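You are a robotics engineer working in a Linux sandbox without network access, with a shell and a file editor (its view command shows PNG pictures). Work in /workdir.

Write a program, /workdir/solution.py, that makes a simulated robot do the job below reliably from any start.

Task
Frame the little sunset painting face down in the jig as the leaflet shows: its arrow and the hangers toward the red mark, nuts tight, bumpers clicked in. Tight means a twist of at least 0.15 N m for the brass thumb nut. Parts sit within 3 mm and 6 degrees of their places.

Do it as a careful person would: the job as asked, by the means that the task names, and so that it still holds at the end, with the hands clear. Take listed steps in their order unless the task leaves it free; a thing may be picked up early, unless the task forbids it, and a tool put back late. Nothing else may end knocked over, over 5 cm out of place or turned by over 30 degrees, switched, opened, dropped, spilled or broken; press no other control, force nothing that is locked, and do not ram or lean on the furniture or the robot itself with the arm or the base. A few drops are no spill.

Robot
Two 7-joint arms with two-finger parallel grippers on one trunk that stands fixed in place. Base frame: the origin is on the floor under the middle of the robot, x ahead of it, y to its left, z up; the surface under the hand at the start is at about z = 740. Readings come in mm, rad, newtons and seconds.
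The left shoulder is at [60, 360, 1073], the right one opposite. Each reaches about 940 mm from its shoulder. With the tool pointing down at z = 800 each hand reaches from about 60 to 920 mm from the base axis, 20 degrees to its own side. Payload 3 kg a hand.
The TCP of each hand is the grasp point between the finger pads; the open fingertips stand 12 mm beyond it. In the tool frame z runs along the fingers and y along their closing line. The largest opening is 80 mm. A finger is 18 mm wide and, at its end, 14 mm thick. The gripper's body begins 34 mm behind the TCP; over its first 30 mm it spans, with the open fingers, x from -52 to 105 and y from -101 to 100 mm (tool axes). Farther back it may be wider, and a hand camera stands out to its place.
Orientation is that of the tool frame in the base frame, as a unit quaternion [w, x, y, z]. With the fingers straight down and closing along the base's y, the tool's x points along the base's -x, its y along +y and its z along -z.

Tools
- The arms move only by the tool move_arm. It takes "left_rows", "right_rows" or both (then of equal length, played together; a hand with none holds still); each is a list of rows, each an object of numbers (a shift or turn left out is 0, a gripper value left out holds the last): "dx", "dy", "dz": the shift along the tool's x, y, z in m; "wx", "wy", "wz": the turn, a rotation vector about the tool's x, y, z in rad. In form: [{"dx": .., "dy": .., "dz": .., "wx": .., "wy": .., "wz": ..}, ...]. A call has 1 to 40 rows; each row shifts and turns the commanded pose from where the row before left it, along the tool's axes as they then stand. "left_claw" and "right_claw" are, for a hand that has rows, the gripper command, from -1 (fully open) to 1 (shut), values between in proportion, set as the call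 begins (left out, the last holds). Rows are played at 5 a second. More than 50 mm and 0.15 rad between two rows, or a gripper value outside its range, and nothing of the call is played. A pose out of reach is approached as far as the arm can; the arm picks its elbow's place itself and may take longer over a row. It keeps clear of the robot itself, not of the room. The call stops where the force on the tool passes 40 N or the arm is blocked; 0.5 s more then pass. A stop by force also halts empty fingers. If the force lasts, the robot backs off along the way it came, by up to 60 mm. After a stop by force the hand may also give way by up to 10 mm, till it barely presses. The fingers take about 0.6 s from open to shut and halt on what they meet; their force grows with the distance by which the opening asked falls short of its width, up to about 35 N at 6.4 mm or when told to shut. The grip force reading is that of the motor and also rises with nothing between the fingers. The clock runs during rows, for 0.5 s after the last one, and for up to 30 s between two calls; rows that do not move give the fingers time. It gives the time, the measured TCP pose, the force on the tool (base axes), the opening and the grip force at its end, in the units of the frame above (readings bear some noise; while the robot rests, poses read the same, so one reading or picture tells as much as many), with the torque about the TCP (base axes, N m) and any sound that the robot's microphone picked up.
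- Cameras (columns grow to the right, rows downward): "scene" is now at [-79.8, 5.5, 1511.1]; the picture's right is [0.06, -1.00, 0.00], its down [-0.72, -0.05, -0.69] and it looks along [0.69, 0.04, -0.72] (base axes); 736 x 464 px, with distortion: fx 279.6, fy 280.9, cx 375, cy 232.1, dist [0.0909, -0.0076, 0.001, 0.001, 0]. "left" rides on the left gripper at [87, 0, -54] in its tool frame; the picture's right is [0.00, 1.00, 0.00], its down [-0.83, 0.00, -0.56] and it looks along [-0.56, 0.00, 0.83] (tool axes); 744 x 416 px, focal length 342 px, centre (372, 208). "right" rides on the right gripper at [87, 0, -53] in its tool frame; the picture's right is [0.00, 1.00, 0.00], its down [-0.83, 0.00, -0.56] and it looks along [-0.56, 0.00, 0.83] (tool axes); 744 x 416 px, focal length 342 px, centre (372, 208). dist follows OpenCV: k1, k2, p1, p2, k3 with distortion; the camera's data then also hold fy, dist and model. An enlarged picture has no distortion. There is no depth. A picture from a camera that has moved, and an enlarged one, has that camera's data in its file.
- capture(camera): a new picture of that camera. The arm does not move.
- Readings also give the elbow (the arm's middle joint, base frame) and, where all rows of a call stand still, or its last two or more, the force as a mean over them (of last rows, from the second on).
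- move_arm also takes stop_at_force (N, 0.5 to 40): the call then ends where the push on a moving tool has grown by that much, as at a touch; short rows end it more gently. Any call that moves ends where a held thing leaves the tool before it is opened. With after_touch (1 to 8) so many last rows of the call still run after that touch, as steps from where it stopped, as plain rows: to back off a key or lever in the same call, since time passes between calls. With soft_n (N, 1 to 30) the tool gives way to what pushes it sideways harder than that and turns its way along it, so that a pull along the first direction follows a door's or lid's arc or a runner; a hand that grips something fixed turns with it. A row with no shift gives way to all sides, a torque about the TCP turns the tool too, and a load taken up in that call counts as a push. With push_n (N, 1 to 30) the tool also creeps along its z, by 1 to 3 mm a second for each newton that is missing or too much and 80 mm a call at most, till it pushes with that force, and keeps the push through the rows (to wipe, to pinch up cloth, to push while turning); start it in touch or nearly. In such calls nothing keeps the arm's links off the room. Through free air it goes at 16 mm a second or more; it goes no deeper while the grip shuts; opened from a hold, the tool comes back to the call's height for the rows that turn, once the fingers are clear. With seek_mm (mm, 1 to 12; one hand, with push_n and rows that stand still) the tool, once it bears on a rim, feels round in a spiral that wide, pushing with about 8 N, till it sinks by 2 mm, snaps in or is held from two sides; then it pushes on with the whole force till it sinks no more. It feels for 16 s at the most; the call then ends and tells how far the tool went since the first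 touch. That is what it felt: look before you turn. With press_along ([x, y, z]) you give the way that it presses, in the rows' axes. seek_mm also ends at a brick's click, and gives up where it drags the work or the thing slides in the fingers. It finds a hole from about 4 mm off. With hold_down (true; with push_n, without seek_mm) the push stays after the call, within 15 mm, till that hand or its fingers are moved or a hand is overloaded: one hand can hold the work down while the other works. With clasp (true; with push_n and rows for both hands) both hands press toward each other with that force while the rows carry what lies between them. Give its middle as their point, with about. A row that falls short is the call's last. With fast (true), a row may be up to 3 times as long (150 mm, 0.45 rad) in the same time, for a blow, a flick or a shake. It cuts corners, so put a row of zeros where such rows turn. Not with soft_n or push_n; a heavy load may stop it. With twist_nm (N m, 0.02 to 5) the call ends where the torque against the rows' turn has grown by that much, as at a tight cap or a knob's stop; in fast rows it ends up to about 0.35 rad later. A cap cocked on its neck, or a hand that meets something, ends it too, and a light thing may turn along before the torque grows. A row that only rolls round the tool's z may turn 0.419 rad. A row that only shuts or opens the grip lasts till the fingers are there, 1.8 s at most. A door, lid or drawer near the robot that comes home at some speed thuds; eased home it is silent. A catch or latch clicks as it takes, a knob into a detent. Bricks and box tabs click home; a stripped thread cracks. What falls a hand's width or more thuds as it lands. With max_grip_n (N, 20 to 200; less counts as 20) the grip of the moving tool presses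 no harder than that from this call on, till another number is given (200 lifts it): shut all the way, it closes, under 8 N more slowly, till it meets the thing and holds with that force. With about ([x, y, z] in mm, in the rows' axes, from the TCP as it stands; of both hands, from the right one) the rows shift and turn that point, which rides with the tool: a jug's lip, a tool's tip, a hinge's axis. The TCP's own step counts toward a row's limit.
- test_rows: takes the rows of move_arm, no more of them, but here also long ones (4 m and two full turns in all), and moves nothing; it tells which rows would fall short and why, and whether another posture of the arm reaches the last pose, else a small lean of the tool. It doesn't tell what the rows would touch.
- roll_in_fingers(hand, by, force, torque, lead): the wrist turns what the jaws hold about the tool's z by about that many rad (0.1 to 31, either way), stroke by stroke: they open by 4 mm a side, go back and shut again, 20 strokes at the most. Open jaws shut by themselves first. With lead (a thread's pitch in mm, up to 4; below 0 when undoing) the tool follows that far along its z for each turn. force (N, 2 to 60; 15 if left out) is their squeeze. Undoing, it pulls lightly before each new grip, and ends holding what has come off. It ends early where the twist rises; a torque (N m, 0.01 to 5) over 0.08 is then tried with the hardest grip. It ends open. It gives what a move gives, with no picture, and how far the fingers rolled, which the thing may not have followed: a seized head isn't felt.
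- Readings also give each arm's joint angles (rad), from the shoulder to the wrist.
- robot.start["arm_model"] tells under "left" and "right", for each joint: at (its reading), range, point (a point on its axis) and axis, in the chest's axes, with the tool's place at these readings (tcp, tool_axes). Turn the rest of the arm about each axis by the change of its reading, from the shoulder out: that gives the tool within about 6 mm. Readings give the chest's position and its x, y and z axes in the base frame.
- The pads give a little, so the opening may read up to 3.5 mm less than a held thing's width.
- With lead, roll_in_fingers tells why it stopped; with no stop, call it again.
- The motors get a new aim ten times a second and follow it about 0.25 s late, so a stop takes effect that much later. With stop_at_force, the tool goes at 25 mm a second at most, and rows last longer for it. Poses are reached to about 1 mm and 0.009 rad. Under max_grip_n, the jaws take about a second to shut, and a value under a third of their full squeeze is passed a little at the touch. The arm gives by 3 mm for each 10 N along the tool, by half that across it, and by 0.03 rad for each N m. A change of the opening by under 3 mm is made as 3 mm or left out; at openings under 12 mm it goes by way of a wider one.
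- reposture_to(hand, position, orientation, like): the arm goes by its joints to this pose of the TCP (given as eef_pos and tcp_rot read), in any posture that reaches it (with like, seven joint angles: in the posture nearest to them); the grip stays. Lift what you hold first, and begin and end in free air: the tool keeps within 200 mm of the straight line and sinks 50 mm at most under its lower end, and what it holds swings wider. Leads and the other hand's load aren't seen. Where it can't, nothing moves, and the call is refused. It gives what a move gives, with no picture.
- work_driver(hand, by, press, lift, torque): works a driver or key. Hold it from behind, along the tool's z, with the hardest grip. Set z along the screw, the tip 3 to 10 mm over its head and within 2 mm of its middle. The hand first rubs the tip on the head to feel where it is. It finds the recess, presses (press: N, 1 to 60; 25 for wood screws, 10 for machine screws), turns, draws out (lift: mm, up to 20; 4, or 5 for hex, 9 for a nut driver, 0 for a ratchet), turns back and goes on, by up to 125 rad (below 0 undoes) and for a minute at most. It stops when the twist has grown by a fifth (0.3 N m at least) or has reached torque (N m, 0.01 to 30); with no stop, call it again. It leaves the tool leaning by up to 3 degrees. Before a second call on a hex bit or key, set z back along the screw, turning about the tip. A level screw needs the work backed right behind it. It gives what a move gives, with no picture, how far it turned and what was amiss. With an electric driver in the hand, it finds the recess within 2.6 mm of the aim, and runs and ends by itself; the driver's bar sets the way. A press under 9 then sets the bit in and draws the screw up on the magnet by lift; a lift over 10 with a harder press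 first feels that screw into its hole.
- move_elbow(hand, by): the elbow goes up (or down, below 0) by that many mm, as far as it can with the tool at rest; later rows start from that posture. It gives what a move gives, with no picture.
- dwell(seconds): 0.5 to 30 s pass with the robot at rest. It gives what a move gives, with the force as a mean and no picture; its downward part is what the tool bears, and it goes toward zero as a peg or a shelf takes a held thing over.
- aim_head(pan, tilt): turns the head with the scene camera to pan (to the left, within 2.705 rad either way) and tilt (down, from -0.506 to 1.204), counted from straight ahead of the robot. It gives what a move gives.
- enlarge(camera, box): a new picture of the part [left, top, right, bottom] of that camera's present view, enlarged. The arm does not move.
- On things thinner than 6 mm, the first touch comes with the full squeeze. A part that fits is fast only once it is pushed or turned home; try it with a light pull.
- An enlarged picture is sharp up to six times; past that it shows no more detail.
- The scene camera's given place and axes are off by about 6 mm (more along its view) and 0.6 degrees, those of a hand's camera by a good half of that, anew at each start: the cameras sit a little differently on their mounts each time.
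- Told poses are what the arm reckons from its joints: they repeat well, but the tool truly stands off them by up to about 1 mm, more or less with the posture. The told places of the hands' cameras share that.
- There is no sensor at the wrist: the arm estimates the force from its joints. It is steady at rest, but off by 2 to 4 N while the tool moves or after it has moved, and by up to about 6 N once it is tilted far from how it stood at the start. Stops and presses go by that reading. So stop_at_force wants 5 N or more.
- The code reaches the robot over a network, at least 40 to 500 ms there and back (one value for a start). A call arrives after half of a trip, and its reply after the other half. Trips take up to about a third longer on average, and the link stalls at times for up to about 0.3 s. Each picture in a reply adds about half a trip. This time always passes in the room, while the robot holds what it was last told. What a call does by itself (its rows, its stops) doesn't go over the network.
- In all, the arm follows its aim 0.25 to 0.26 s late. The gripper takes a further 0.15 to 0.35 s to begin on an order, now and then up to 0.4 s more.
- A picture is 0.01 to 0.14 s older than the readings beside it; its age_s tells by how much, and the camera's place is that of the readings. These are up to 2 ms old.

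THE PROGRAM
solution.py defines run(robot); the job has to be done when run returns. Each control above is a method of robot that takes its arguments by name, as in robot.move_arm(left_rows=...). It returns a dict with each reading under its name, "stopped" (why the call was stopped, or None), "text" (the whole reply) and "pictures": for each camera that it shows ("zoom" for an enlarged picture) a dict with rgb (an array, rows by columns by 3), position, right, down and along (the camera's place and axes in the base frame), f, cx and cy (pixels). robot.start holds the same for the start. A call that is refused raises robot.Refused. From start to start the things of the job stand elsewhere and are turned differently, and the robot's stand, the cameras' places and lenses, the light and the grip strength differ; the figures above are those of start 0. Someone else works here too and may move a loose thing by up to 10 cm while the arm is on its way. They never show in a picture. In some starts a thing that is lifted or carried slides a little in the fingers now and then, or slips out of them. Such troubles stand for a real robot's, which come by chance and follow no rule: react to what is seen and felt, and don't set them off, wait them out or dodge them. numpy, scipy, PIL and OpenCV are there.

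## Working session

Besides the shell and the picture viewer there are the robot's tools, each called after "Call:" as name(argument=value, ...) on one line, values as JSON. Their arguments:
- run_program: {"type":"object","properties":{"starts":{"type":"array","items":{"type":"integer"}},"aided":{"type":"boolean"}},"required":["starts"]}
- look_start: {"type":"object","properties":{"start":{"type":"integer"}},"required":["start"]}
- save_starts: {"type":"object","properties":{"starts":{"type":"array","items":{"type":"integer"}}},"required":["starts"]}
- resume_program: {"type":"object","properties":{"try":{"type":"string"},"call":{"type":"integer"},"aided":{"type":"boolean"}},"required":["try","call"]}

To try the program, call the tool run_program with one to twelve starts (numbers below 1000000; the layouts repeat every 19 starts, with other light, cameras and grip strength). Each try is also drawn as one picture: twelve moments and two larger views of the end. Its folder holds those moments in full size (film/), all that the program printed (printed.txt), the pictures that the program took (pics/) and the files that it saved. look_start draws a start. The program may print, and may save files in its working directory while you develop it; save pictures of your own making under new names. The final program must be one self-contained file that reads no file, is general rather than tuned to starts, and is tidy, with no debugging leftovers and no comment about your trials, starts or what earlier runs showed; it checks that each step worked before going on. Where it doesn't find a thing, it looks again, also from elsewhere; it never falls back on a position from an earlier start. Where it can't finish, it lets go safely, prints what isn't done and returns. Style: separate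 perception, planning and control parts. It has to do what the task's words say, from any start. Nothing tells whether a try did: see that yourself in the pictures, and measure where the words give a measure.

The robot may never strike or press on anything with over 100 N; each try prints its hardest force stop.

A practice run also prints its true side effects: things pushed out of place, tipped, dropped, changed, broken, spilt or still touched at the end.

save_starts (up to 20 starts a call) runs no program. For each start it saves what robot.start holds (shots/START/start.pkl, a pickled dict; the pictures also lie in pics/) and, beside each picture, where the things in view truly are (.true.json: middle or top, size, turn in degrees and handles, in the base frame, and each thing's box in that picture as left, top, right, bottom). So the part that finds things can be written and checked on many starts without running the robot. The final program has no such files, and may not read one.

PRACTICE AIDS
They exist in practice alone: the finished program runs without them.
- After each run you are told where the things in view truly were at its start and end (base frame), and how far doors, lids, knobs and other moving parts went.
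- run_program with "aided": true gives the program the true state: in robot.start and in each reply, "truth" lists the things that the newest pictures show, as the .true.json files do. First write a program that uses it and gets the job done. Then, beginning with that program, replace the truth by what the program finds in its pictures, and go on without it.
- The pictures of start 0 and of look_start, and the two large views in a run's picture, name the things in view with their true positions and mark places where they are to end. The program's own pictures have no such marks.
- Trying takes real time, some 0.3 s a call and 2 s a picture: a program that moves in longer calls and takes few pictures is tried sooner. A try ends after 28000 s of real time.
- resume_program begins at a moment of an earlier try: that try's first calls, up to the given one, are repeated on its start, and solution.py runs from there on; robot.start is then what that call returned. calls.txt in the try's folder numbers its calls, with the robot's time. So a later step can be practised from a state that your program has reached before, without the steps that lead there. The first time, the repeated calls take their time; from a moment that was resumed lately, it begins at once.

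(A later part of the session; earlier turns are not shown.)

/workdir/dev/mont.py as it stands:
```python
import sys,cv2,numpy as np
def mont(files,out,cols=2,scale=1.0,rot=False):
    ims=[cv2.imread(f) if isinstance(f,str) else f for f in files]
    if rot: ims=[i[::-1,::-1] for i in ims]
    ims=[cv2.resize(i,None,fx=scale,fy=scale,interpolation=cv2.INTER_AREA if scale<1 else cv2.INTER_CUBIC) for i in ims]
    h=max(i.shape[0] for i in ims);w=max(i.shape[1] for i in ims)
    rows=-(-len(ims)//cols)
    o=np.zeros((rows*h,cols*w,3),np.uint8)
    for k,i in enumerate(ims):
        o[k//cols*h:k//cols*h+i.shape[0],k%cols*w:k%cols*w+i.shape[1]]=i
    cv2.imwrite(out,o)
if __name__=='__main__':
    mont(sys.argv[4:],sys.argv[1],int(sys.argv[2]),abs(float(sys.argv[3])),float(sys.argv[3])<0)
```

View /tmp/m.png

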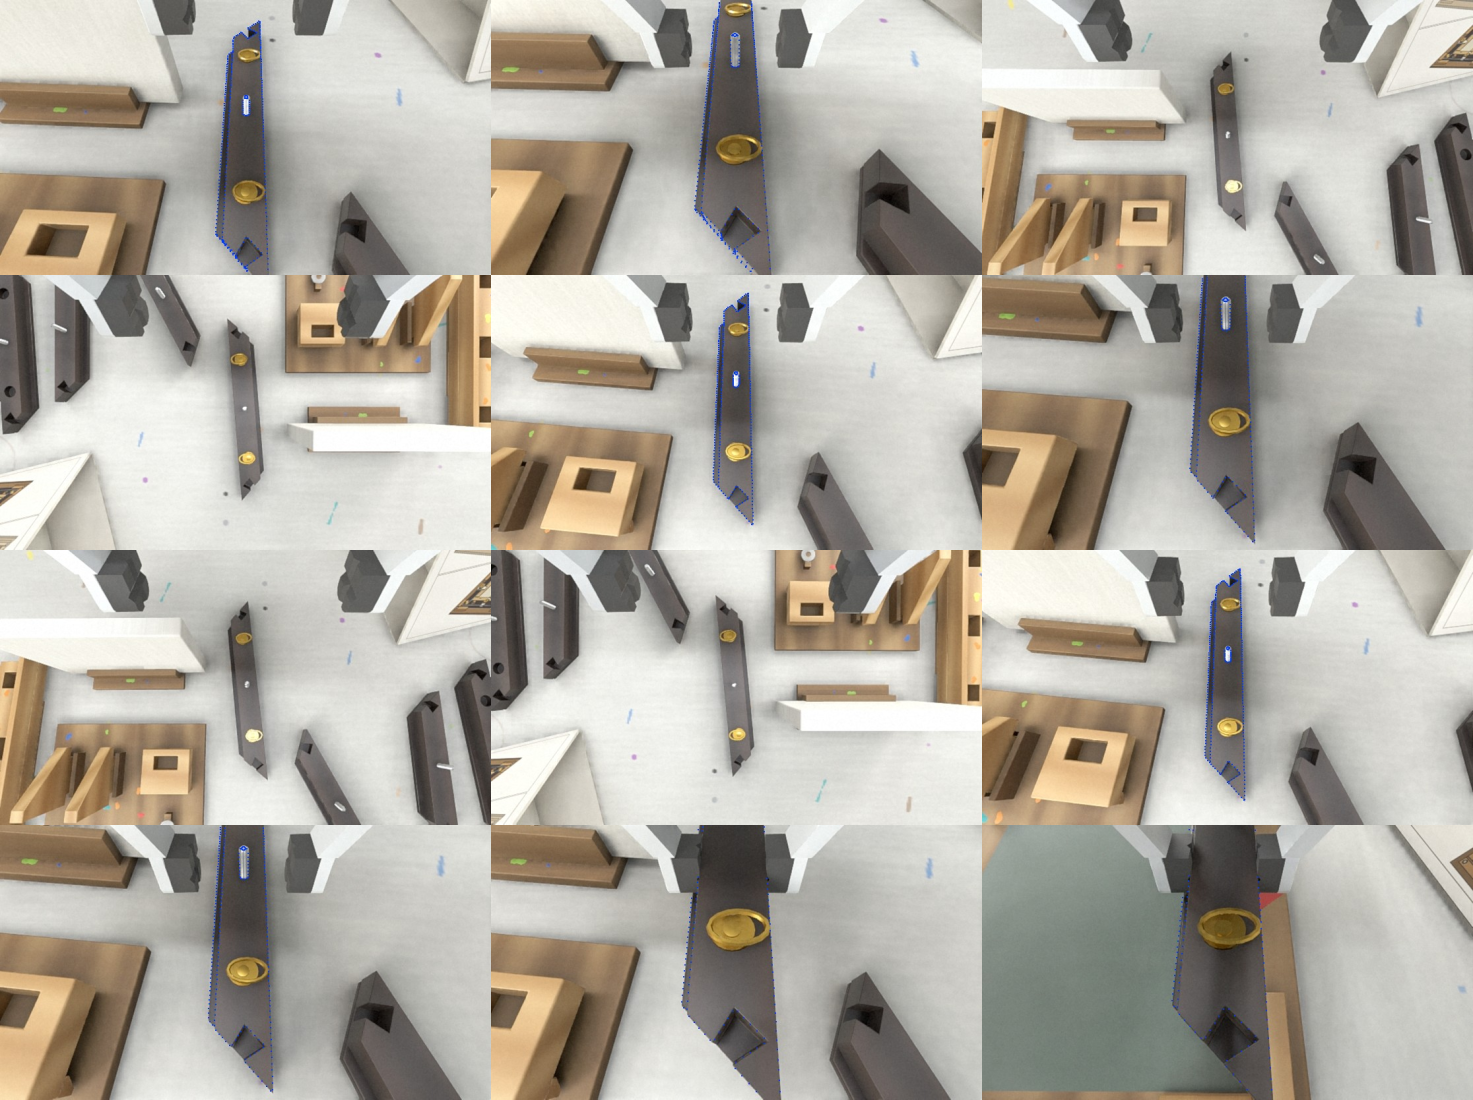

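```bash
cd /workdir; ls; ls src dev; wc -l src/*.py; cat dev/build.sh; cat dev/debug.py; cat dev/off.py; cat dev/sub.py
```

```text
dev
old
pics
runs
shots
solution.py
src
start0
survey.py
survey.txt
dev:
ba.py
base0.py
build.sh
cal17.pkl
cal4.pkl
collect1.py
collect2.py
debug.py
lib.py
m_bar.py
m_fing.py
m_jig.py
m_jig2.py
m_nut.py
m_small.py
measure.py
mont.py
off.py
stock
sub.py
t_small.py
x1.py
x10.py
x11.py
x12.py
x2.py
x3.py
x4.py
x5.py
x6.py
x7.py
x8.py
x9.py
x_survey.py
xs.py

src:
a_geometry.py
b_shapes.py
c_parts.py
d_fit.py
e_detect.py
f_kinematics.py
g_world.py
h_plan.py
i_arm.py
j_crew.py
k_look.py
l_skills.py
m_job.py
   104 src/a_geometry.py
   204 src/b_shapes.py
   230 src/c_parts.py
   300 src/d_fit.py
   353 src/e_detect.py
    74 src/f_kinematics.py
   150 src/g_world.py
   336 src/h_plan.py
   190 src/i_arm.py
    66 src/j_crew.py
   155 src/k_look.py
   315 src/l_skills.py
    98 src/m_job.py
  2575 total
#!/bin/bash
# build.sh [extra files]: concatenates src parts (+ dev extras) into solution.py
cd /workdir; cat src/[a-z]_*.py "$@" > solution.py; python3 -c "import ast;ast.parse(open('solution.py').read())"; wc -l solution.py
# ---- development harness (not part of the final program) ----
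import pickle,time,io,os,glob
np.set_printoptions(linewidth=200,precision=2,suppress=True)
K=np.array([1,1,1,57.3,57.3,57.3])
def ps(T): return f"{T[:3,3].round(2)} {Rotation.from_matrix(T[:3,:3]).as_euler('ZYX',degrees=True).round(1)}"
SH={v:k for k,v in NAMES.items()}
DBG=dict(calls=0,n=0,t0=time.time())
class _P(pickle.Pickler):
    def persistent_id(s,o):
        if isinstance(o,Shape) and o in NAMES: return ('s',NAMES[o])
        if o is DBG.get('robot'): return ('r','')
        if isinstance(o,type) and o.__module__==__name__: return ('c',o.__name__)
class _U(pickle.Unpickler):
    def persistent_load(s,p): return SH[p[1]] if p[0]=='s' else DBG.get('robot') if p[0]=='r' else globals()[p[1]]
def _vstate(v): d={k:x for k,x in v.__dict__.items() if k!='image'}; d['rgb']=cv2.imencode('.png',v.rgb.astype(np.uint8))[1]; return d
def _vset(v,d): v.__dict__.update(d); v.rgb=cv2.imdecode(d['rgb'],1).astype(np.float32); v.image=cv2.GaussianBlur(v.rgb,(0,0),0.7)
View.__getstate__=_vstate; View.__setstate__=_vset
def dump(o,name):
    with open(name,'wb') as f: _P(f).dump(o)
def undump(name): return _U(open(name,'rb')).load()
def checkpoint(o,name): dump((DBG['calls'],DBG['n'],o),f"ck_{name}.pkl"); print(f"CHECKPOINT {name} call {DBG['calls']} t={DBG['link'].readings['time_s']} real={time.time()-DBG['t0']:.0f}")
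def restore(path):
    DBG['calls'],DBG['n'],o=undump(path); return o
_call=Link.call
def _counted(s,control,**a):
    DBG['link']=s
    try: r=_call(s,control,**a)
    except s.robot.Refused as e: print('REFUSED',control,str(e)[:160]); raise
    DBG['calls']+=1; return r
Link.call=_counted
def draw(v,bodies,screens=(),gain=1.25):
    im=np.clip(255*(v.rgb[:,:,::-1]/255)**(1/gain),0,255).astype(np.uint8)
    for i,b in enumerate(bodies):
        for p in Trace(v,b,[o for o in list(bodies)+list(screens) if o is not b]).pixels:
            x,y=np.round(p).astype(int); im[y:y+2,x:x+2]=((255,60,0),(0,0,255),(0,200,0))[i%3]
    return np.ascontiguousarray(im[::-1,::-1])
def show(tag,v,*bodies):
    DBG['n']+=1; name=f"d{DBG['n']:03d}_{tag.replace(' ','_')}"; cv2.imwrite(name+'.jpg',draw(v,bodies),[1,90]); dump((v,bodies),name+'.pkl'); return name
def resume(robot,path):
    DBG['robot']=robot; o=restore('/workdir/runs/'+path); crew=o if isinstance(o,Crew) else o.crew
    crew.link.readings.update(robot.start); DBG['link']=crew.link; return o
def say(*a): print(*[(x[:34] if isinstance(x,str) else x) for x in a])
def note(tag,v,m,ref):
    n=show(tag+'_'+NAMES[m.body.shape],v,m.body)
    if DBG.get('verbose',1): print(f"  {n} s={m.support:.2f}",step_of(inverse(ref)@m.body.pose)*K)
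def stage(crew):
    w=crew.world; key=(len(w.built),len(w.fast))
    name={4:'bars',8:'pegs',9:'painting',13:'clips',17:'nuts'}.get(key[0])
    if name and not DBG.get('ck'+name) and all(p in w.fast for p,b in w.built.items() if b.shape in PROUD): DBG['ck'+name]=1; checkpoint(crew,name)
_carry_out=carry_out
def carry_out(crew,plan):
    print(f"[{DBG['calls']} d{DBG['n']}] {NAMES[plan.part.shape]} {plan.part.middle.round()} {plan.arm.side} lean {angle_between((plan.part.pose@plan.grip.tool)[:3,2],-Z):.0f} w{plan.grip.width:.0f} ->",plan.place or (plan.goal[:3,3].round(),round(stance(Body(plan.part.shape,plan.goal))[2])))
    _carry_out(crew,plan)
def stock(w): print(' '.join(f"{NAMES[p.shape][:2]}{p.support*100:.0f}"+(f"/{stance(p)[1]}.{stance(p)[2]:.0f}" if stance(p)[1] or stance(p)[2]>10 else '') for p in w.loose),'| missing',{NAMES[s]:w.missing(s) for s in KIT if w.missing(s)},[NAMES[b.shape][:2] for b in w.fixtures])
_survey=survey
def survey(crew):
    DBG['robot']=crew.link.robot; _survey(crew); stock(crew.world); checkpoint(crew,'survey')
DBG['verbose']=0
import sys,glob
sys.path.insert(0,'/workdir/dev')
from mont import mont
for f in sorted(glob.glob('/workdir/src/[a-z]_*.py'))+['/workdir/dev/debug.py']: exec(compile(open(f).read(),f,'exec'),globals())
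class _U(_U):
    def find_class(s,m,n): return globals()[n] if m in('<run_path>','__main__') else super().find_class(m,n)
def ld(pat): return undump(sorted(glob.glob('/workdir/runs/'+pat+'*.pkl'))[-1])

import json
def srun(s): return sorted(d for d in glob.glob(f'/workdir/runs/03[234]_start{s}'))[-1]
def load_views(d,crew,opening=80):
    out={}
    for f in sorted(glob.glob(d+'/pics/*.json')):
        n=os.path.basename(f)[:-5]
        if 'scene' in n or n.startswith('000') or 'zoom' in n: continue
        p=json.load(open(f)); p['rgb']=cv2.imread(f[:-5]+'.png')[:,:,::-1]
        out[n]=View(p,(crew.left if 'left' in n else crew.right).mount,opening)
    return out
def survey_of(s):
    d=srun(s); crew=restore(d+'/ck_survey.pkl'); return crew,load_views(d,crew)
import re
def truth(s):
    t=open('/workdir/survey.txt').read().split('== start ')[s+1]; out=[]
    for l in t.split('\n')[1:]:
        m=re.match(r'\s+(.*?) \[(.*?)\] \[.*?\] (\S+) (\S+)',l)
        if m:
            n=m[1]; sh=next(v for k,v in (('nut',NUT),('drilled',DRILLED_BAR),('hanger',HANGER_BAR),('short',SHORT_BAR),('painting',PAINTING),('clip',CLIP),('peg',PEG)) if k in n)
            out.append((sh,np.array(eval(m[2])),float(m[3]),float(m[4])))
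    return out
def survey_views(s):
    crew,V=survey_of(s); V=list(V.values())
    n=14+(s==3)+0; 
    return crew,V
def compare(w,s):
    left=[p for p in w.loose]; out=[]
    for sh,m,yaw,tilt in truth(s):
        c=[p for p in left if p.shape is sh and np.linalg.norm((p.middle-m)[:2])<6]
        if c:
            left.remove(c[0])
            if c[0].support<0.62: out.append(f"weak {NAMES[sh]}{m} {c[0].support:.2f}")
        else: out.append(f"MISSED {NAMES[sh]}{m}")
    J=inverse(w.jig.pose)
    return out,' '.join(f"{NAMES[p.shape][:2]}{p.support*100:.0f}@{carry(J,p.middle)[:2].round().astype(int)}" for p in left)
def restock(s):
    crew,V=survey_of(s); V=list(V.values()); w=crew.world; J=inverse(w.jig.pose)
    V=V[1:] if s==16 else V
    V=[V[0]]+V[2:14]
    tops=[v for v in V[1:] if v.pose[2,2]<-0.85]; slants=[v for v in V if v not in tops]
    w.loose=[]; w.fixtures=[b for b in w.fixtures if b.shape in (JIG,LEAFLET)]+[find_easel_kit(tops,w.jig)]
    take_stock(w,tops+slants,w.about_jig)
    w.top=np.vstack([b.corners for b in w.bodies() if b.shape is not LEAFLET])
    return crew,tops+slants
def crop(v,point,bodies=(),r=30,size=240):
    c=v.project(point); k=size/(2*r*v.scale(point)); M=np.c_[np.eye(2)*k,size/2-k*c]
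    im=cv2.warpAffine(np.ascontiguousarray(v.rgb[:,:,::-1]),M,(size,size),flags=cv2.INTER_CUBIC).clip(0,255).astype(np.uint8)
    for i,b in enumerate(bodies):
        for p in Trace(v,b).pixels:
            x,y=np.round(k*(p-c)+size/2).astype(int)
            if 0<=x<size and 0<=y<size: im[y:y+1,x:x+1]=((255,60,0),(0,0,255),(0,200,0))[i%3]
    return np.ascontiguousarray(im[::-1,::-1])
def sub(f,a,b,n=1):
    f='/workdir/src/'+f if not f.startswith('/') else f
    s=open(f).read(); assert s.count(a)>=1,(f,a); open(f,'w').write(s.replace(a,b,n))
def cut(f,start,end,new):
    f='/workdir/src/'+f if not f.startswith('/') else f
    s=open(f).read(); a=s.index(start); b=s.index(end,a+1) if end else len(s); open(f,'w').write(s[:a]+new+s[b:])
```

```bash
cd /workdir; cat src/a_geometry.py src/b_shapes.py src/c_parts.py
```

```text
import collections
import contextlib
import copy
import functools
import itertools
import math
from dataclasses import dataclass, field

import cv2
import numpy as np
from scipy import ndimage
from scipy.spatial import ConvexHull
from scipy.spatial.transform import Rotation

# =============================================================================
# Geometry. Lengths are in mm, angles in degrees, poses are 4 x 4 matrices.
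# =============================================================================

X, Y, Z = np.eye(3)


def unit(v):
    v = np.asarray(v, float)
    return v / np.maximum(np.linalg.norm(v, axis=-1, keepdims=True), 1e-12)


def shift(x=0.0, y=0.0, z=0.0):
    pose = np.eye(4)
    pose[:3, 3] = x, y, z
    return pose


def turn(axis, degrees):
    pose = np.eye(4)
    pose[:3, :3] = cv2.Rodrigues(unit(axis) * math.radians(degrees))[0]
    return pose


def from_axes(x, y, z, origin=(0, 0, 0)):
    pose = np.eye(4)
    pose[:3] = np.column_stack([x, y, z, origin])
    return pose


def nudge(step):
    """The pose made of a shift (mm) and a rotation vector (rad)."""
    pose = shift(*step[:3])
    pose[:3, :3] = cv2.Rodrigues(np.array(step[3:], float))[0]
    return pose


def step_of(pose):
    """The inverse of nudge."""
    return np.r_[pose[:3, 3], Rotation.from_matrix(pose[:3, :3]).as_rotvec()]


def inverse(pose):
    out = np.eye(4)
    out[:3, :3] = pose[:3, :3].T
    out[:3, 3] = -pose[:3, :3].T @ pose[:3, 3]
    return out


def carry(pose, points):
    return np.asarray(points, float) @ pose[:3, :3].T + pose[:3, 3]


def placed(pose, origin):
    """The pose with the same orientation at another origin."""
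    out = pose.copy()
    out[:3, 3] = origin
    return out


def raised(pose, height):
    return shift(z=height) @ pose


def angle_between(a, b):
    return math.degrees(math.acos(np.clip(unit(a) @ unit(b), -1, 1)))


def angle_apart(a, b):
    """The angle between the orientations of two poses."""
    return math.degrees(math.acos(np.clip((np.sum(a[:3, :3] * b[:3, :3]) - 1) / 2, -1, 1)))


def distance(a, b):
    return float(np.linalg.norm(a[:3, 3] - b[:3, 3]))


def heading(direction):
    return math.degrees(math.atan2(direction[1], direction[0]))


def swing(a, b):
    """The least turn that takes direction a to direction b."""
    axis = np.cross(a, b)
    if np.linalg.norm(axis) < 1e-9:
        axis = np.cross(a, X if abs(unit(a)[0]) < 0.9 else Y)
    return turn(axis, angle_between(a, b))


DOWN = turn(Y, 180)  # the tool pointing down, its camera toward the robot


# =============================================================================
# Shapes: convex solids for hiding and touching, and edges for matching pictures.
# =============================================================================

class Solid:
    """A convex solid, held as the planes that bound it."""

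    def __init__(self, corners):
        self.corners = np.asarray(corners, float)
        planes = ConvexHull(self.corners).equations
        self.planes = planes[np.unique(np.round(planes, 4), axis=0, return_index=True)[1]]
        self.middle = (self.corners.min(0) + self.corners.max(0)) / 2
        self.radius = np.linalg.norm(self.corners - self.middle, axis=1).max()

    def gap(self, points):
        """How far each point is outside at least; below zero it is inside."""
        return (self.planes[:, :3] @ points.T + self.planes[:, 3:]).max(0)

    def hides(self, points, eye):
        """Which points lie behind the solid as seen from eye."""
        rays = eye - points
        length2 = np.sum(rays * rays, axis=1)
        along = np.clip(np.sum((self.middle - points) * rays, axis=1) / length2, 0, 1)
        near = np.linalg.norm(points + along[:, None] * rays - self.middle, axis=1) < self.radius
        hidden = np.zeros(len(points), bool)
        if near.any():
            start = points[near] @ self.planes[:, :3].T + self.planes[:, 3] + 0.03
            rate = rays[near] @ self.planes[:, :3].T
            rate = np.where(np.abs(rate) < 1e-9, 1e-9, rate)
            cross = -start / rate
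            enter = np.where(rate < 0, cross, 0).max(1)
            leave = np.where(rate > 0, cross, 1).min(1)
            hidden[near] = np.minimum(leave, 1) > np.maximum(enter, 0)
        return hidden


def box_corners(x, y, z):
    return np.array(list(itertools.product(x, y, z)), float)


def rectangle(x, y):
    return np.array([(x[0], y[0]), (x[1], y[0]), (x[1], y[1]), (x[0], y[1])], float)


def circle(radius, x=0.0, y=0.0, sides=32):
    angles = np.arange(sides) * 2 * np.pi / sides
    fair = radius * (1 + (np.pi / sides) ** 2 / 3)
    return np.c_[x + fair * np.cos(angles), y + fair * np.sin(angles)]


def ring(outline, z):
    """An outline as points in space, counter-clockwise from above."""
    outline = np.asarray(outline, float)
    ahead = np.roll(outline, -1, axis=0)
    if np.sum(outline[:, 0] * ahead[:, 1] - outline[:, 1] * ahead[:, 0]) < 0:
        outline = outline[::-1]
    return np.c_[outline, np.full(len(outline), z)]


class Shape:
    """A rigid thing. Each edge knows its two faces, how round it is, and
    whether it shows only as an outline (on a curved wall)."""

    def __init__(self, spacing):
        self.spacing = spacing
        self.solids = []
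        self.edges = []

    def edge(self, a, b, face1, face2, rounding=0.0, smooth=False, weight=1.0):
        self.edges.append(np.r_[a, b, face1, face2, rounding, smooth, weight])

    def solid(self, corners, pose=np.eye(4)):
        self.solids.append(Solid(carry(pose, corners)))

    def loft(self, rings, pose=np.eye(4), rounding=0.0, smooth=False, pieces=None, rims=None):
        """A body through rings that lie above one another. rims weighs each ring's edges."""
        rings = [carry(pose, r) for r in rings]
        count, up = len(rings[0]), pose[:3, 2]
        walls = [unit(np.cross(np.roll(low, -1, axis=0) - low, high - low))
                 for low, high in zip(rings, rings[1:])]
        faces = [np.tile(-up, (count, 1))] + walls + [np.tile(up, (count, 1))]
        for k, points in enumerate(rings):
            weight = 1.0 if rims is None else rims[k]
            for i in range(count):
                if weight:
                    self.edge(points[i], points[(i + 1) % count], faces[k][i], faces[k + 1][i],
                              rounding, weight=weight)
                if k + 1 < len(rings):
                    self.edge(points[i], rings[k + 1][i], walls[k][i - 1], walls[k][i],
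                              0.0 if smooth else rounding, smooth)
        for piece in pieces or [range(count)]:
            self.solid(np.vstack([points[list(piece)] for points in rings]))

    def prism(self, outline, z, **options):
        self.loft([ring(outline, z[0]), ring(outline, z[1])], **options)

    def lathe(self, profile, x=0.0, y=0.0, sides=32, **options):
        self.loft([ring(circle(r, x, y, sides), z) for r, z in profile], smooth=True, **options)

    def mark(self, outline, z, face=Z, weight=1.0):
        """An outline that lies flat in a face: a print, or the rim of a hole."""
        points = ring(outline, z)
        for a, b in zip(points, np.roll(points, -1, axis=0)):
            self.edge(a, b, face, face, weight=weight)

    def finish(self):
        """Spreads sample points along the edges."""
        self.edges = edges = np.array(self.edges).reshape(-1, 15)
        lengths = np.linalg.norm(edges[:, 3:6] - edges[:, :3], axis=1)
        counts = np.maximum(1, np.round(lengths / self.spacing)).astype(int)
        self.owner = np.repeat(np.arange(len(edges)), counts)
        self.share = np.concatenate([(np.arange(n) + 0.5) / n for n in counts] or [[]])
        self.lay_samples(edges)
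        self.corners = np.vstack([s.corners for s in self.solids])
        self.low, self.high = self.corners.min(0), self.corners.max(0)
        self.middle = (self.low + self.high) / 2
        self.radius = np.linalg.norm(self.corners - self.middle, axis=1).max()
        points = np.vstack([self.corners, self.sharp_points])
        self.feelers = points[np.unique(np.round(points / 1.5), axis=0, return_index=True)[1]]
        return self

    def lay_samples(self, edges):
        rows = edges[self.owner]
        span = rows[:, 3:6] - rows[:, :3]
        self.tangents = unit(span)
        self.face1, self.face2 = rows[:, 6:9], rows[:, 9:12]
        self.bisectors = unit(self.face1 + self.face2)
        self.rounding, self.smooth = rows[:, 12], rows[:, 13] > 0
        self.sharp_points = rows[:, :3] + self.share[:, None] * span
        inset = self.rounding / np.sum(self.bisectors * self.face1, axis=1)
        self.cores = self.sharp_points - inset[:, None] * self.bisectors
        pitch = np.linalg.norm(span, axis=1) / np.bincount(self.owner)[self.owner]
        self.weights = rows[:, 14] * np.minimum(1.0, pitch / self.spacing)

    def hides(self, points, eye):
        hidden = np.zeros(len(points), bool)
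        for solid in self.solids:
            hidden |= solid.hides(points, eye)
        return hidden

    def edge_points(self, eye):
        """Where the samples seem to lie from eye, which of them face it, and which are outline."""
        sight = unit(eye - self.cores)
        front1 = np.sum(sight * self.face1, axis=1) > 0
        front2 = np.sum(sight * self.face2, axis=1) > 0
        outline = front1 != front2
        grazing = unit(np.cross(sight, self.tangents))
        grazing *= np.sign(np.sum(grazing * self.bisectors, axis=1))[:, None]
        points = self.cores + self.rounding[:, None] * np.where(outline[:, None], grazing, self.bisectors)
        return points, outline | (front1 & ~self.smooth), outline

    def visible(self, eye):
        """The samples that show from eye: their numbers, places and whether they are outline."""
        points, facing, outline = self.edge_points(eye)
        chosen = np.flatnonzero(facing)
        chosen = chosen[~self.hides(self.sharp_points[chosen], eye)]
        return chosen, points[chosen], outline[chosen]


@dataclass(eq=False)
class Body:
    """A shape at a pose."""
    shape: Shape
    pose: np.ndarray

    @property
    def middle(self):
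        return carry(self.pose, self.shape.middle)

    def hides(self, points, eye):
        local = inverse(self.pose)
        return self.shape.hides(carry(local, points), carry(local, eye))

    @property
    def corners(self):
        return carry(self.pose, self.shape.corners)

    @property
    def inner(self):
        """Points well inside the body."""
        return carry(self.pose, self.shape.middle + 0.7 * (self.shape.feelers - self.shape.middle))

    def overlaps(self, other):
        """Whether a good part of this body lies within the other."""
        inner = carry(inverse(other.pose), self.inner)
        return np.mean(np.any([solid.gap(inner) < 0 for solid in other.shape.solids], axis=0)) > 0.2

    def gap(self, points, beyond=30.0):
        """The least distance of points from the body, or beyond if they are all farther."""
        local, least = carry(inverse(self.pose), points), beyond
        local = local[np.all((local > self.shape.low - beyond) & (local < self.shape.high + beyond), axis=1)]
        if len(local):
            least = min(least, *(solid.gap(local).min() for solid in self.shape.solids))
        return least

    def clearance(self, other, beyond=30.0):
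        if np.linalg.norm(self.middle - other.middle) > self.shape.radius + other.shape.radius + beyond:
            return beyond
        return min(self.gap(carry(other.pose, other.shape.feelers), beyond),
                   other.gap(carry(self.pose, self.shape.feelers), beyond))


# =============================================================================
# The kit and the hand. A part's z points up once it is built in.
# =============================================================================

SIDEWAYS = from_axes(X, Z, -Y)  # lays an outline drawn in x and z out along y
JIG_THICKNESS = 12.0
FRAME_HALF = np.array([90.0, 115.5])
BAR_WIDTH, BAR_HEIGHT, LIP_HEIGHT = 26.0, 21.0, 4.6
STUD_INSET, STUD_TOP = 12.9, 41.0
POCKET_INSET = 21.5  # from the frame's corner along the mitre
HOLE_OFFSET, HOLE_DEPTH = 62.0, 8.0
PAINTING_HALF, PAINTING_THICKNESS, CROSSBAR = np.array([63.5, 89.0]), 16.0, 20.0
FINGER_TIP = 12.0


def jig_shape():
    """Origin in the middle of the felt, x toward the red mark."""
    shape = Shape(4)
    shape.prism(rectangle((-120.2, 120.2), (-145.3, 145.3)), (-JIG_THICKNESS, 0), rounding=1, rims=(0.1, 1))
    shape.mark(rectangle((-90.6, 90.6), (-116.2, 116.2)), 0)
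    shape.mark([(100, -14.2), (117.2, 0), (100, 14.2)], 0, weight=3)
    for sx, sy in itertools.product((-1, 1), repeat=2):
        for inner, sign, span, pose in ((91.0, sx, (-sy * 71.2, -sy * 133.9), SIDEWAYS),
                                        (116.55, sy, (sx * 50.6, sx * 91), from_axes(Y, Z, X))):
            profile = np.array([(0, 0), (17.5, 0), (17.5, 12.8), (3, 12.8), (0, 8)]) + (inner, 0)
            shape.prism(profile * (sign, 1), sorted(span), pose=pose)
        shape.mark(circle(3.8, sx * 100.5, sy * 126.1, 16), 13.3)
    return shape.finish()


def bar_shape(half, holes=False, hangers=False):
    """Origin in the middle of the outer lower edge, y toward the inside of the frame."""
    shape = Shape(2.5)
    corner, along, into = np.array([half, 0]), unit([-1, 1]), unit([-1, -1])
    pocket = corner + along * POCKET_INSET
    end = np.array([corner, pocket - 3.86 * along, pocket - 6.56 * along + 11.15 * into,
                    pocket + 6.56 * along + 11.15 * into, pocket + 3.86 * along, corner + (-BAR_WIDTH, BAR_WIDTH)])
    shape.prism(np.vstack([end, end[::-1] * (-1, 1)]), (LIP_HEIGHT, BAR_HEIGHT), rims=(0.3, 1))
    shape.prism([(half, 0), (half - 32, 32), (32 - half, 32), (-half, 0)], (0, LIP_HEIGHT),
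                rounding=1, rims=(1, 0.3))
    shape.lathe([(2.5, BAR_HEIGHT), (2.5, STUD_TOP - 2), (1.2, STUD_TOP)], 0, STUD_INSET, 12, rims=(1, 0, 0.5))
    for side in (-1, 1):
        if holes:
            shape.mark(circle(7.27, side * HOLE_OFFSET, STUD_INSET), BAR_HEIGHT)
        if hangers:
            shape.solid(box_corners((side * 52, side * 72), (3, 23), (BAR_HEIGHT, BAR_HEIGHT + 5)))
    return shape.finish()


def peg_shape():
    shape = Shape(1)
    shape.prism([(0, -3.15), (10.9, -6), (10.9, 6), (0, 3.15), (-10.9, 6), (-10.9, -6)], (-6.5, 6.5),
                rounding=0.6, pieces=((0, 1, 2, 3), (3, 4, 5, 0)))
    return shape.finish()


def clip_shape():
    """Origin under the hole, x toward the long end."""
    shape = Shape(1)
    shape.prism(rectangle((-16.7, 25.3), (-7, 7)), (0, 5.7), rounding=0.4)
    shape.prism([(-16.7, 0), (-16.7, -5.3), (-14.9, -5.3), (-13.6, -2), (-13.6, 0)], (-7, 7),
                pose=SIDEWAYS, rounding=0.3)
    shape.mark(circle(3, sides=16), 5.7, weight=2)
    shape.mark(circle(3, sides=16), 0, -Z, weight=2)
    return shape.finish()


def nut_shape():
    """Origin under the boss."""
    shape = Shape(1)
    shape.lathe([(10.3, 3.2), (10.9, 3.8), (10.9, 10.4), (10.3, 11)], rims=(1, 0.3, 0.3, 1))
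    shape.lathe([(4.75, 0), (5.35, 0.6), (5.35, 3.2)], sides=24, rims=(1, 0.3, 0.5))
    shape.mark(circle(2.86, sides=16), 11, weight=2)
    shape.mark(circle(3.46, sides=16), 0, -Z, weight=2)
    return shape.finish()


def bumper_shape():
    shape = Shape(1)
    shape.lathe([(6, -8.5), (7, -7.5), (7, 7.5), (6, 8.5)], sides=24, rims=(1, 0.3, 0.3, 1))
    return shape.finish()


def painting_shape():
    """Origin in the middle of the painted face, z toward its back, x along the arrow."""
    shape = Shape(4)
    (x, y), back, canvas = PAINTING_HALF, PAINTING_THICKNESS, 4.0
    shape.prism(rectangle((-x, x), (-y, y)), (0, back), rounding=0.8, rims=(1, 0.3))
    shape.solids.clear()
    shape.solid(box_corners((-x, x), (-y, y), (0, canvas)))
    shape.solid(box_corners((-44.5, 44.5), (-CROSSBAR / 2, CROSSBAR / 2), (0, back)))
    shape.mark(rectangle((1 - x, x - 1), (1 - y, y - 1)), back)
    shape.mark([(29.5, 0), (8, 7.2), (8, 2), (-28.5, 2), (-28.5, -2), (8, -2), (8, -7.2)], back, weight=2)
    for side in (-1, 1):
        shape.solid(box_corners((side * 44.5, side * x), (-y, y), (0, back)))
        shape.solid(box_corners((-x, x), (side * 70, side * y), (0, back)))
        shape.mark(rectangle((-44.5, 44.5), (side * CROSSBAR / 2, side * 70)), back)
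    return shape.finish()


def rack_shape():
    shape = Shape(3)
    shape.prism(rectangle((-60, 60), (-50, 50)), (0, 8), rounding=0.5)
    for side in (-1, 1):
        shape.prism(rectangle((-56, 56), (side * 36.3, side * 46.7)), (8, 32), rounding=0.5, rims=(0.5, 1))
    return shape.finish()


def board_shape():
    shape = Shape(4)
    shape.prism(rectangle((-75, 75), (-125, 125)), (0, 8), rounding=1, rims=(0.3, 1))
    shape.prism(rectangle((38, 60), (-70, 115)), (8, 16), rounding=0.5, rims=(0.5, 1))
    return shape.finish()


def easel_kit_shape():
    """The kit of the next work place: a tray of parts, and a canvas that stands behind it."""
    shape = Shape(4)
    shape.prism(rectangle((-100, 100), (-95, 95)), (0, 8), rounding=0.5, rims=(0.3, 1))
    shape.prism(rectangle((146, 205), (-66, 54)), (0, 8), rounding=0.5, rims=(0.3, 1))
    shape.prism(rectangle((167.5, 183.5), (-97, 81)), (10, 137), rounding=0.8)
    shape.solid(box_corners((-95, 78), (-84, 95), (0, 36)))
    shape.solid(box_corners((0, 80), (0, 80), (0, 80)))
    return shape.finish()


def leaflet_shape():
    """Origin in the middle of the foot, x up the sheet."""
    shape = Shape(6)
    shape.prism(rectangle((0, 306), (-214.5, 214.5)), (-8, 0), rims=(0, 1))
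    for x in (7.5, 96.5, 185, 274):
        shape.edge((x, -205, 0), (x, 205, 0), Z, Z)
    for x, y in ((7.5, -205), (96.5, -102.5), (7.5, 0), (96.5, 102.5), (7.5, 205)):
        shape.edge((x, y, 0), (274, y, 0), Z, Z)
    shape.mark(rectangle((11, 80.5), (-144.5, -60.5)), 0, weight=3)
    return shape.finish()


@functools.lru_cache(maxsize=None)
def finger_shape(opening, margin=0.0):
    """Both fingers in the tool's frame, grown by a margin."""
    shape = Shape(1.5)
    half, tip = 8.4 + margin, 10.5 + margin
    corner = [(half - 2.6 + 2.6 * math.cos(a), tip - 2.6 + 2.6 * math.sin(a)) for a in np.radians([0, 30, 60, 90])]
    pad = [(half, -6.5), *corner, *[(-x, z) for x, z in corner[::-1]], (-half, -6.5)]
    for side in (-1, 1):
        def span(inner, outer):
            return side * (opening / 2 + np.array([inner - margin, outer + margin]))
        shape.loft([ring(pad, y) for y in sorted(-span(-0.2, 14.5))], pose=SIDEWAYS, smooth=True)
        shape.solid(box_corners((-half + 3, half - 3), span(0, 14), (tip - 1, FINGER_TIP + margin)))
        shape.loft([ring(rectangle((-half - 3.1, half + 3.1), span(22.3, 30.2)), -33),
                    ring(rectangle((-half - 0.35, half + 0.35), span(7.85, 15.5)), -6.5)], rims=(0, 1))
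    return shape.finish()


def palm_shape():
    """The gripper's body with camera and wrist, in the tool's frame."""
    shape = Shape(4)
    shape.loft([ring(rectangle((-27, 27), (-101, 101)), -98), ring(rectangle((-22, 22), (-101, 101)), -46),
                ring(rectangle((-15, 15), (-98, 98)), -33)])
    shape.prism(rectangle((-53, -20), (-22, 22)), (-82, -45))
    shape.prism([(20, -82), (85, -82), (105, -67), (85, -45), (67, -58), (20, -70)], (-19, 19), pose=SIDEWAYS)
    shape.prism(circle(50, sides=8), (-240, -98))
    return shape.finish()


JIG, RACK, BOARD, LEAFLET, PALM = jig_shape(), rack_shape(), board_shape(), leaflet_shape(), palm_shape()
EASEL_KIT = easel_kit_shape()
HANGER_BAR = bar_shape(FRAME_HALF[1], hangers=True)
DRILLED_BAR = bar_shape(FRAME_HALF[1], holes=True)
SHORT_BAR = bar_shape(FRAME_HALF[0])
PEG, CLIP, NUT, BUMPER, PAINTING = peg_shape(), clip_shape(), nut_shape(), bumper_shape(), painting_shape()
BARS = (HANGER_BAR, DRILLED_BAR, SHORT_BAR)
NAMES = {HANGER_BAR: "hanger bar", DRILLED_BAR: "drilled bar", SHORT_BAR: "short bar", PEG: "peg", CLIP: "clip",
         NUT: "nut", BUMPER: "bumper", PAINTING: "painting", RACK: "rack", BOARD: "board", JIG: "jig",
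         LEAFLET: "leaflet", EASEL_KIT: "easel kit"}
KIT = {HANGER_BAR: 1, DRILLED_BAR: 1, SHORT_BAR: 2, PEG: 4, PAINTING: 1, CLIP: 4, NUT: 4, BUMPER: 2}
CAMERA = from_axes(Y, unit([-0.8267, 0, -0.5627]), unit([-0.5627, 0, 0.8267]), (86.6, 0, -54))  # in the tool's frame

# The ways in which a small part can lie: how it is tipped, and the headings that tell it apart.
LIES = {
    PEG: [(tip, range(0, 180, 12)) for tip in (np.eye(4), turn(X, 90), turn(Y, 90))],
    CLIP: [(tip, range(0, 360, 8)) for tip in (turn(Y, 7), turn(X, 180), turn(X, 90), turn(X, -90))],
    NUT: [(np.eye(4), [0]), (turn(X, 180), [0])] + [(turn(Y, a), range(0, 360, 30)) for a in (30, 55, 90)],
    BUMPER: [(np.eye(4), [0]), (turn(Y, 90), range(0, 180, 15))],
}
ROUND = (NUT, BUMPER)


def stances(shape, side):
    """The directions in a part's frame that point up when it rests on level ground, each with the
    quarter turns that it then lacks to stand upright. Round parts may lie with a given side up."""
    if shape is PEG:
        return [(sign * axis, lack) for sign in (1, -1) for axis, lack in ((Z, 0), (Y, 1), (X, 1))]
    if shape is CLIP:
        return [(turn(Y, 7)[2, :3], 0), (Y, 1), (-Y, 1), (-Z, 2)]
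    if shape in ROUND:
        side = unit(side * (1, 1, 0) + (1e-9, 0, 0))
        return [(Z, 0), (side, 1), (-side, 1), (-Z, 2 if shape is NUT else 0)]
    return [(Z, 0), (-Z, 2)]


def stance(body):
    """The nearest stance of a body, the quarter turns that it lacks, and the angle to it."""
    up = body.pose[2, :3]
    nearest, lack = max(stances(body.shape, up), key=lambda pair: pair[0] @ up)
    return nearest, lack, angle_between(nearest, up)


def alike(body, pose):
    """Of the poses in which a body looks the same, the one nearest to a given pose."""
    if body.shape in ROUND:
        axis = body.pose[:3, 2] * (-1 if body.shape is BUMPER and body.pose[:3, 2] @ pose[:3, 2] < 0 else 1)
        return placed(swing(pose[:3, 2], axis) @ pose, body.pose[:3, 3])
    twins = [np.eye(4)] + [turn(axis, 180) for axis in (X, Y, Z) if body.shape is PEG]
    return min((body.pose @ twin for twin in twins), key=lambda twin: angle_apart(twin, pose))


def set_down(shape, attitude, spot):
    """The body in an attitude with its middle over a spot and its lowest point on it."""
    corners = carry(placed(attitude, (0, 0, 0)), shape.corners)
    middle = attitude[:3, :3] @ shape.middle
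    return Body(shape, placed(attitude, np.asarray(spot) - (middle[0], middle[1], corners[:, 2].min())))


def laid_flat(body, ground):
    """The body in its nearest stance on the ground."""
    return set_down(body.shape, body.pose @ swing(stance(body)[0], body.pose[2, :3]), (*body.middle[:2], ground))
```

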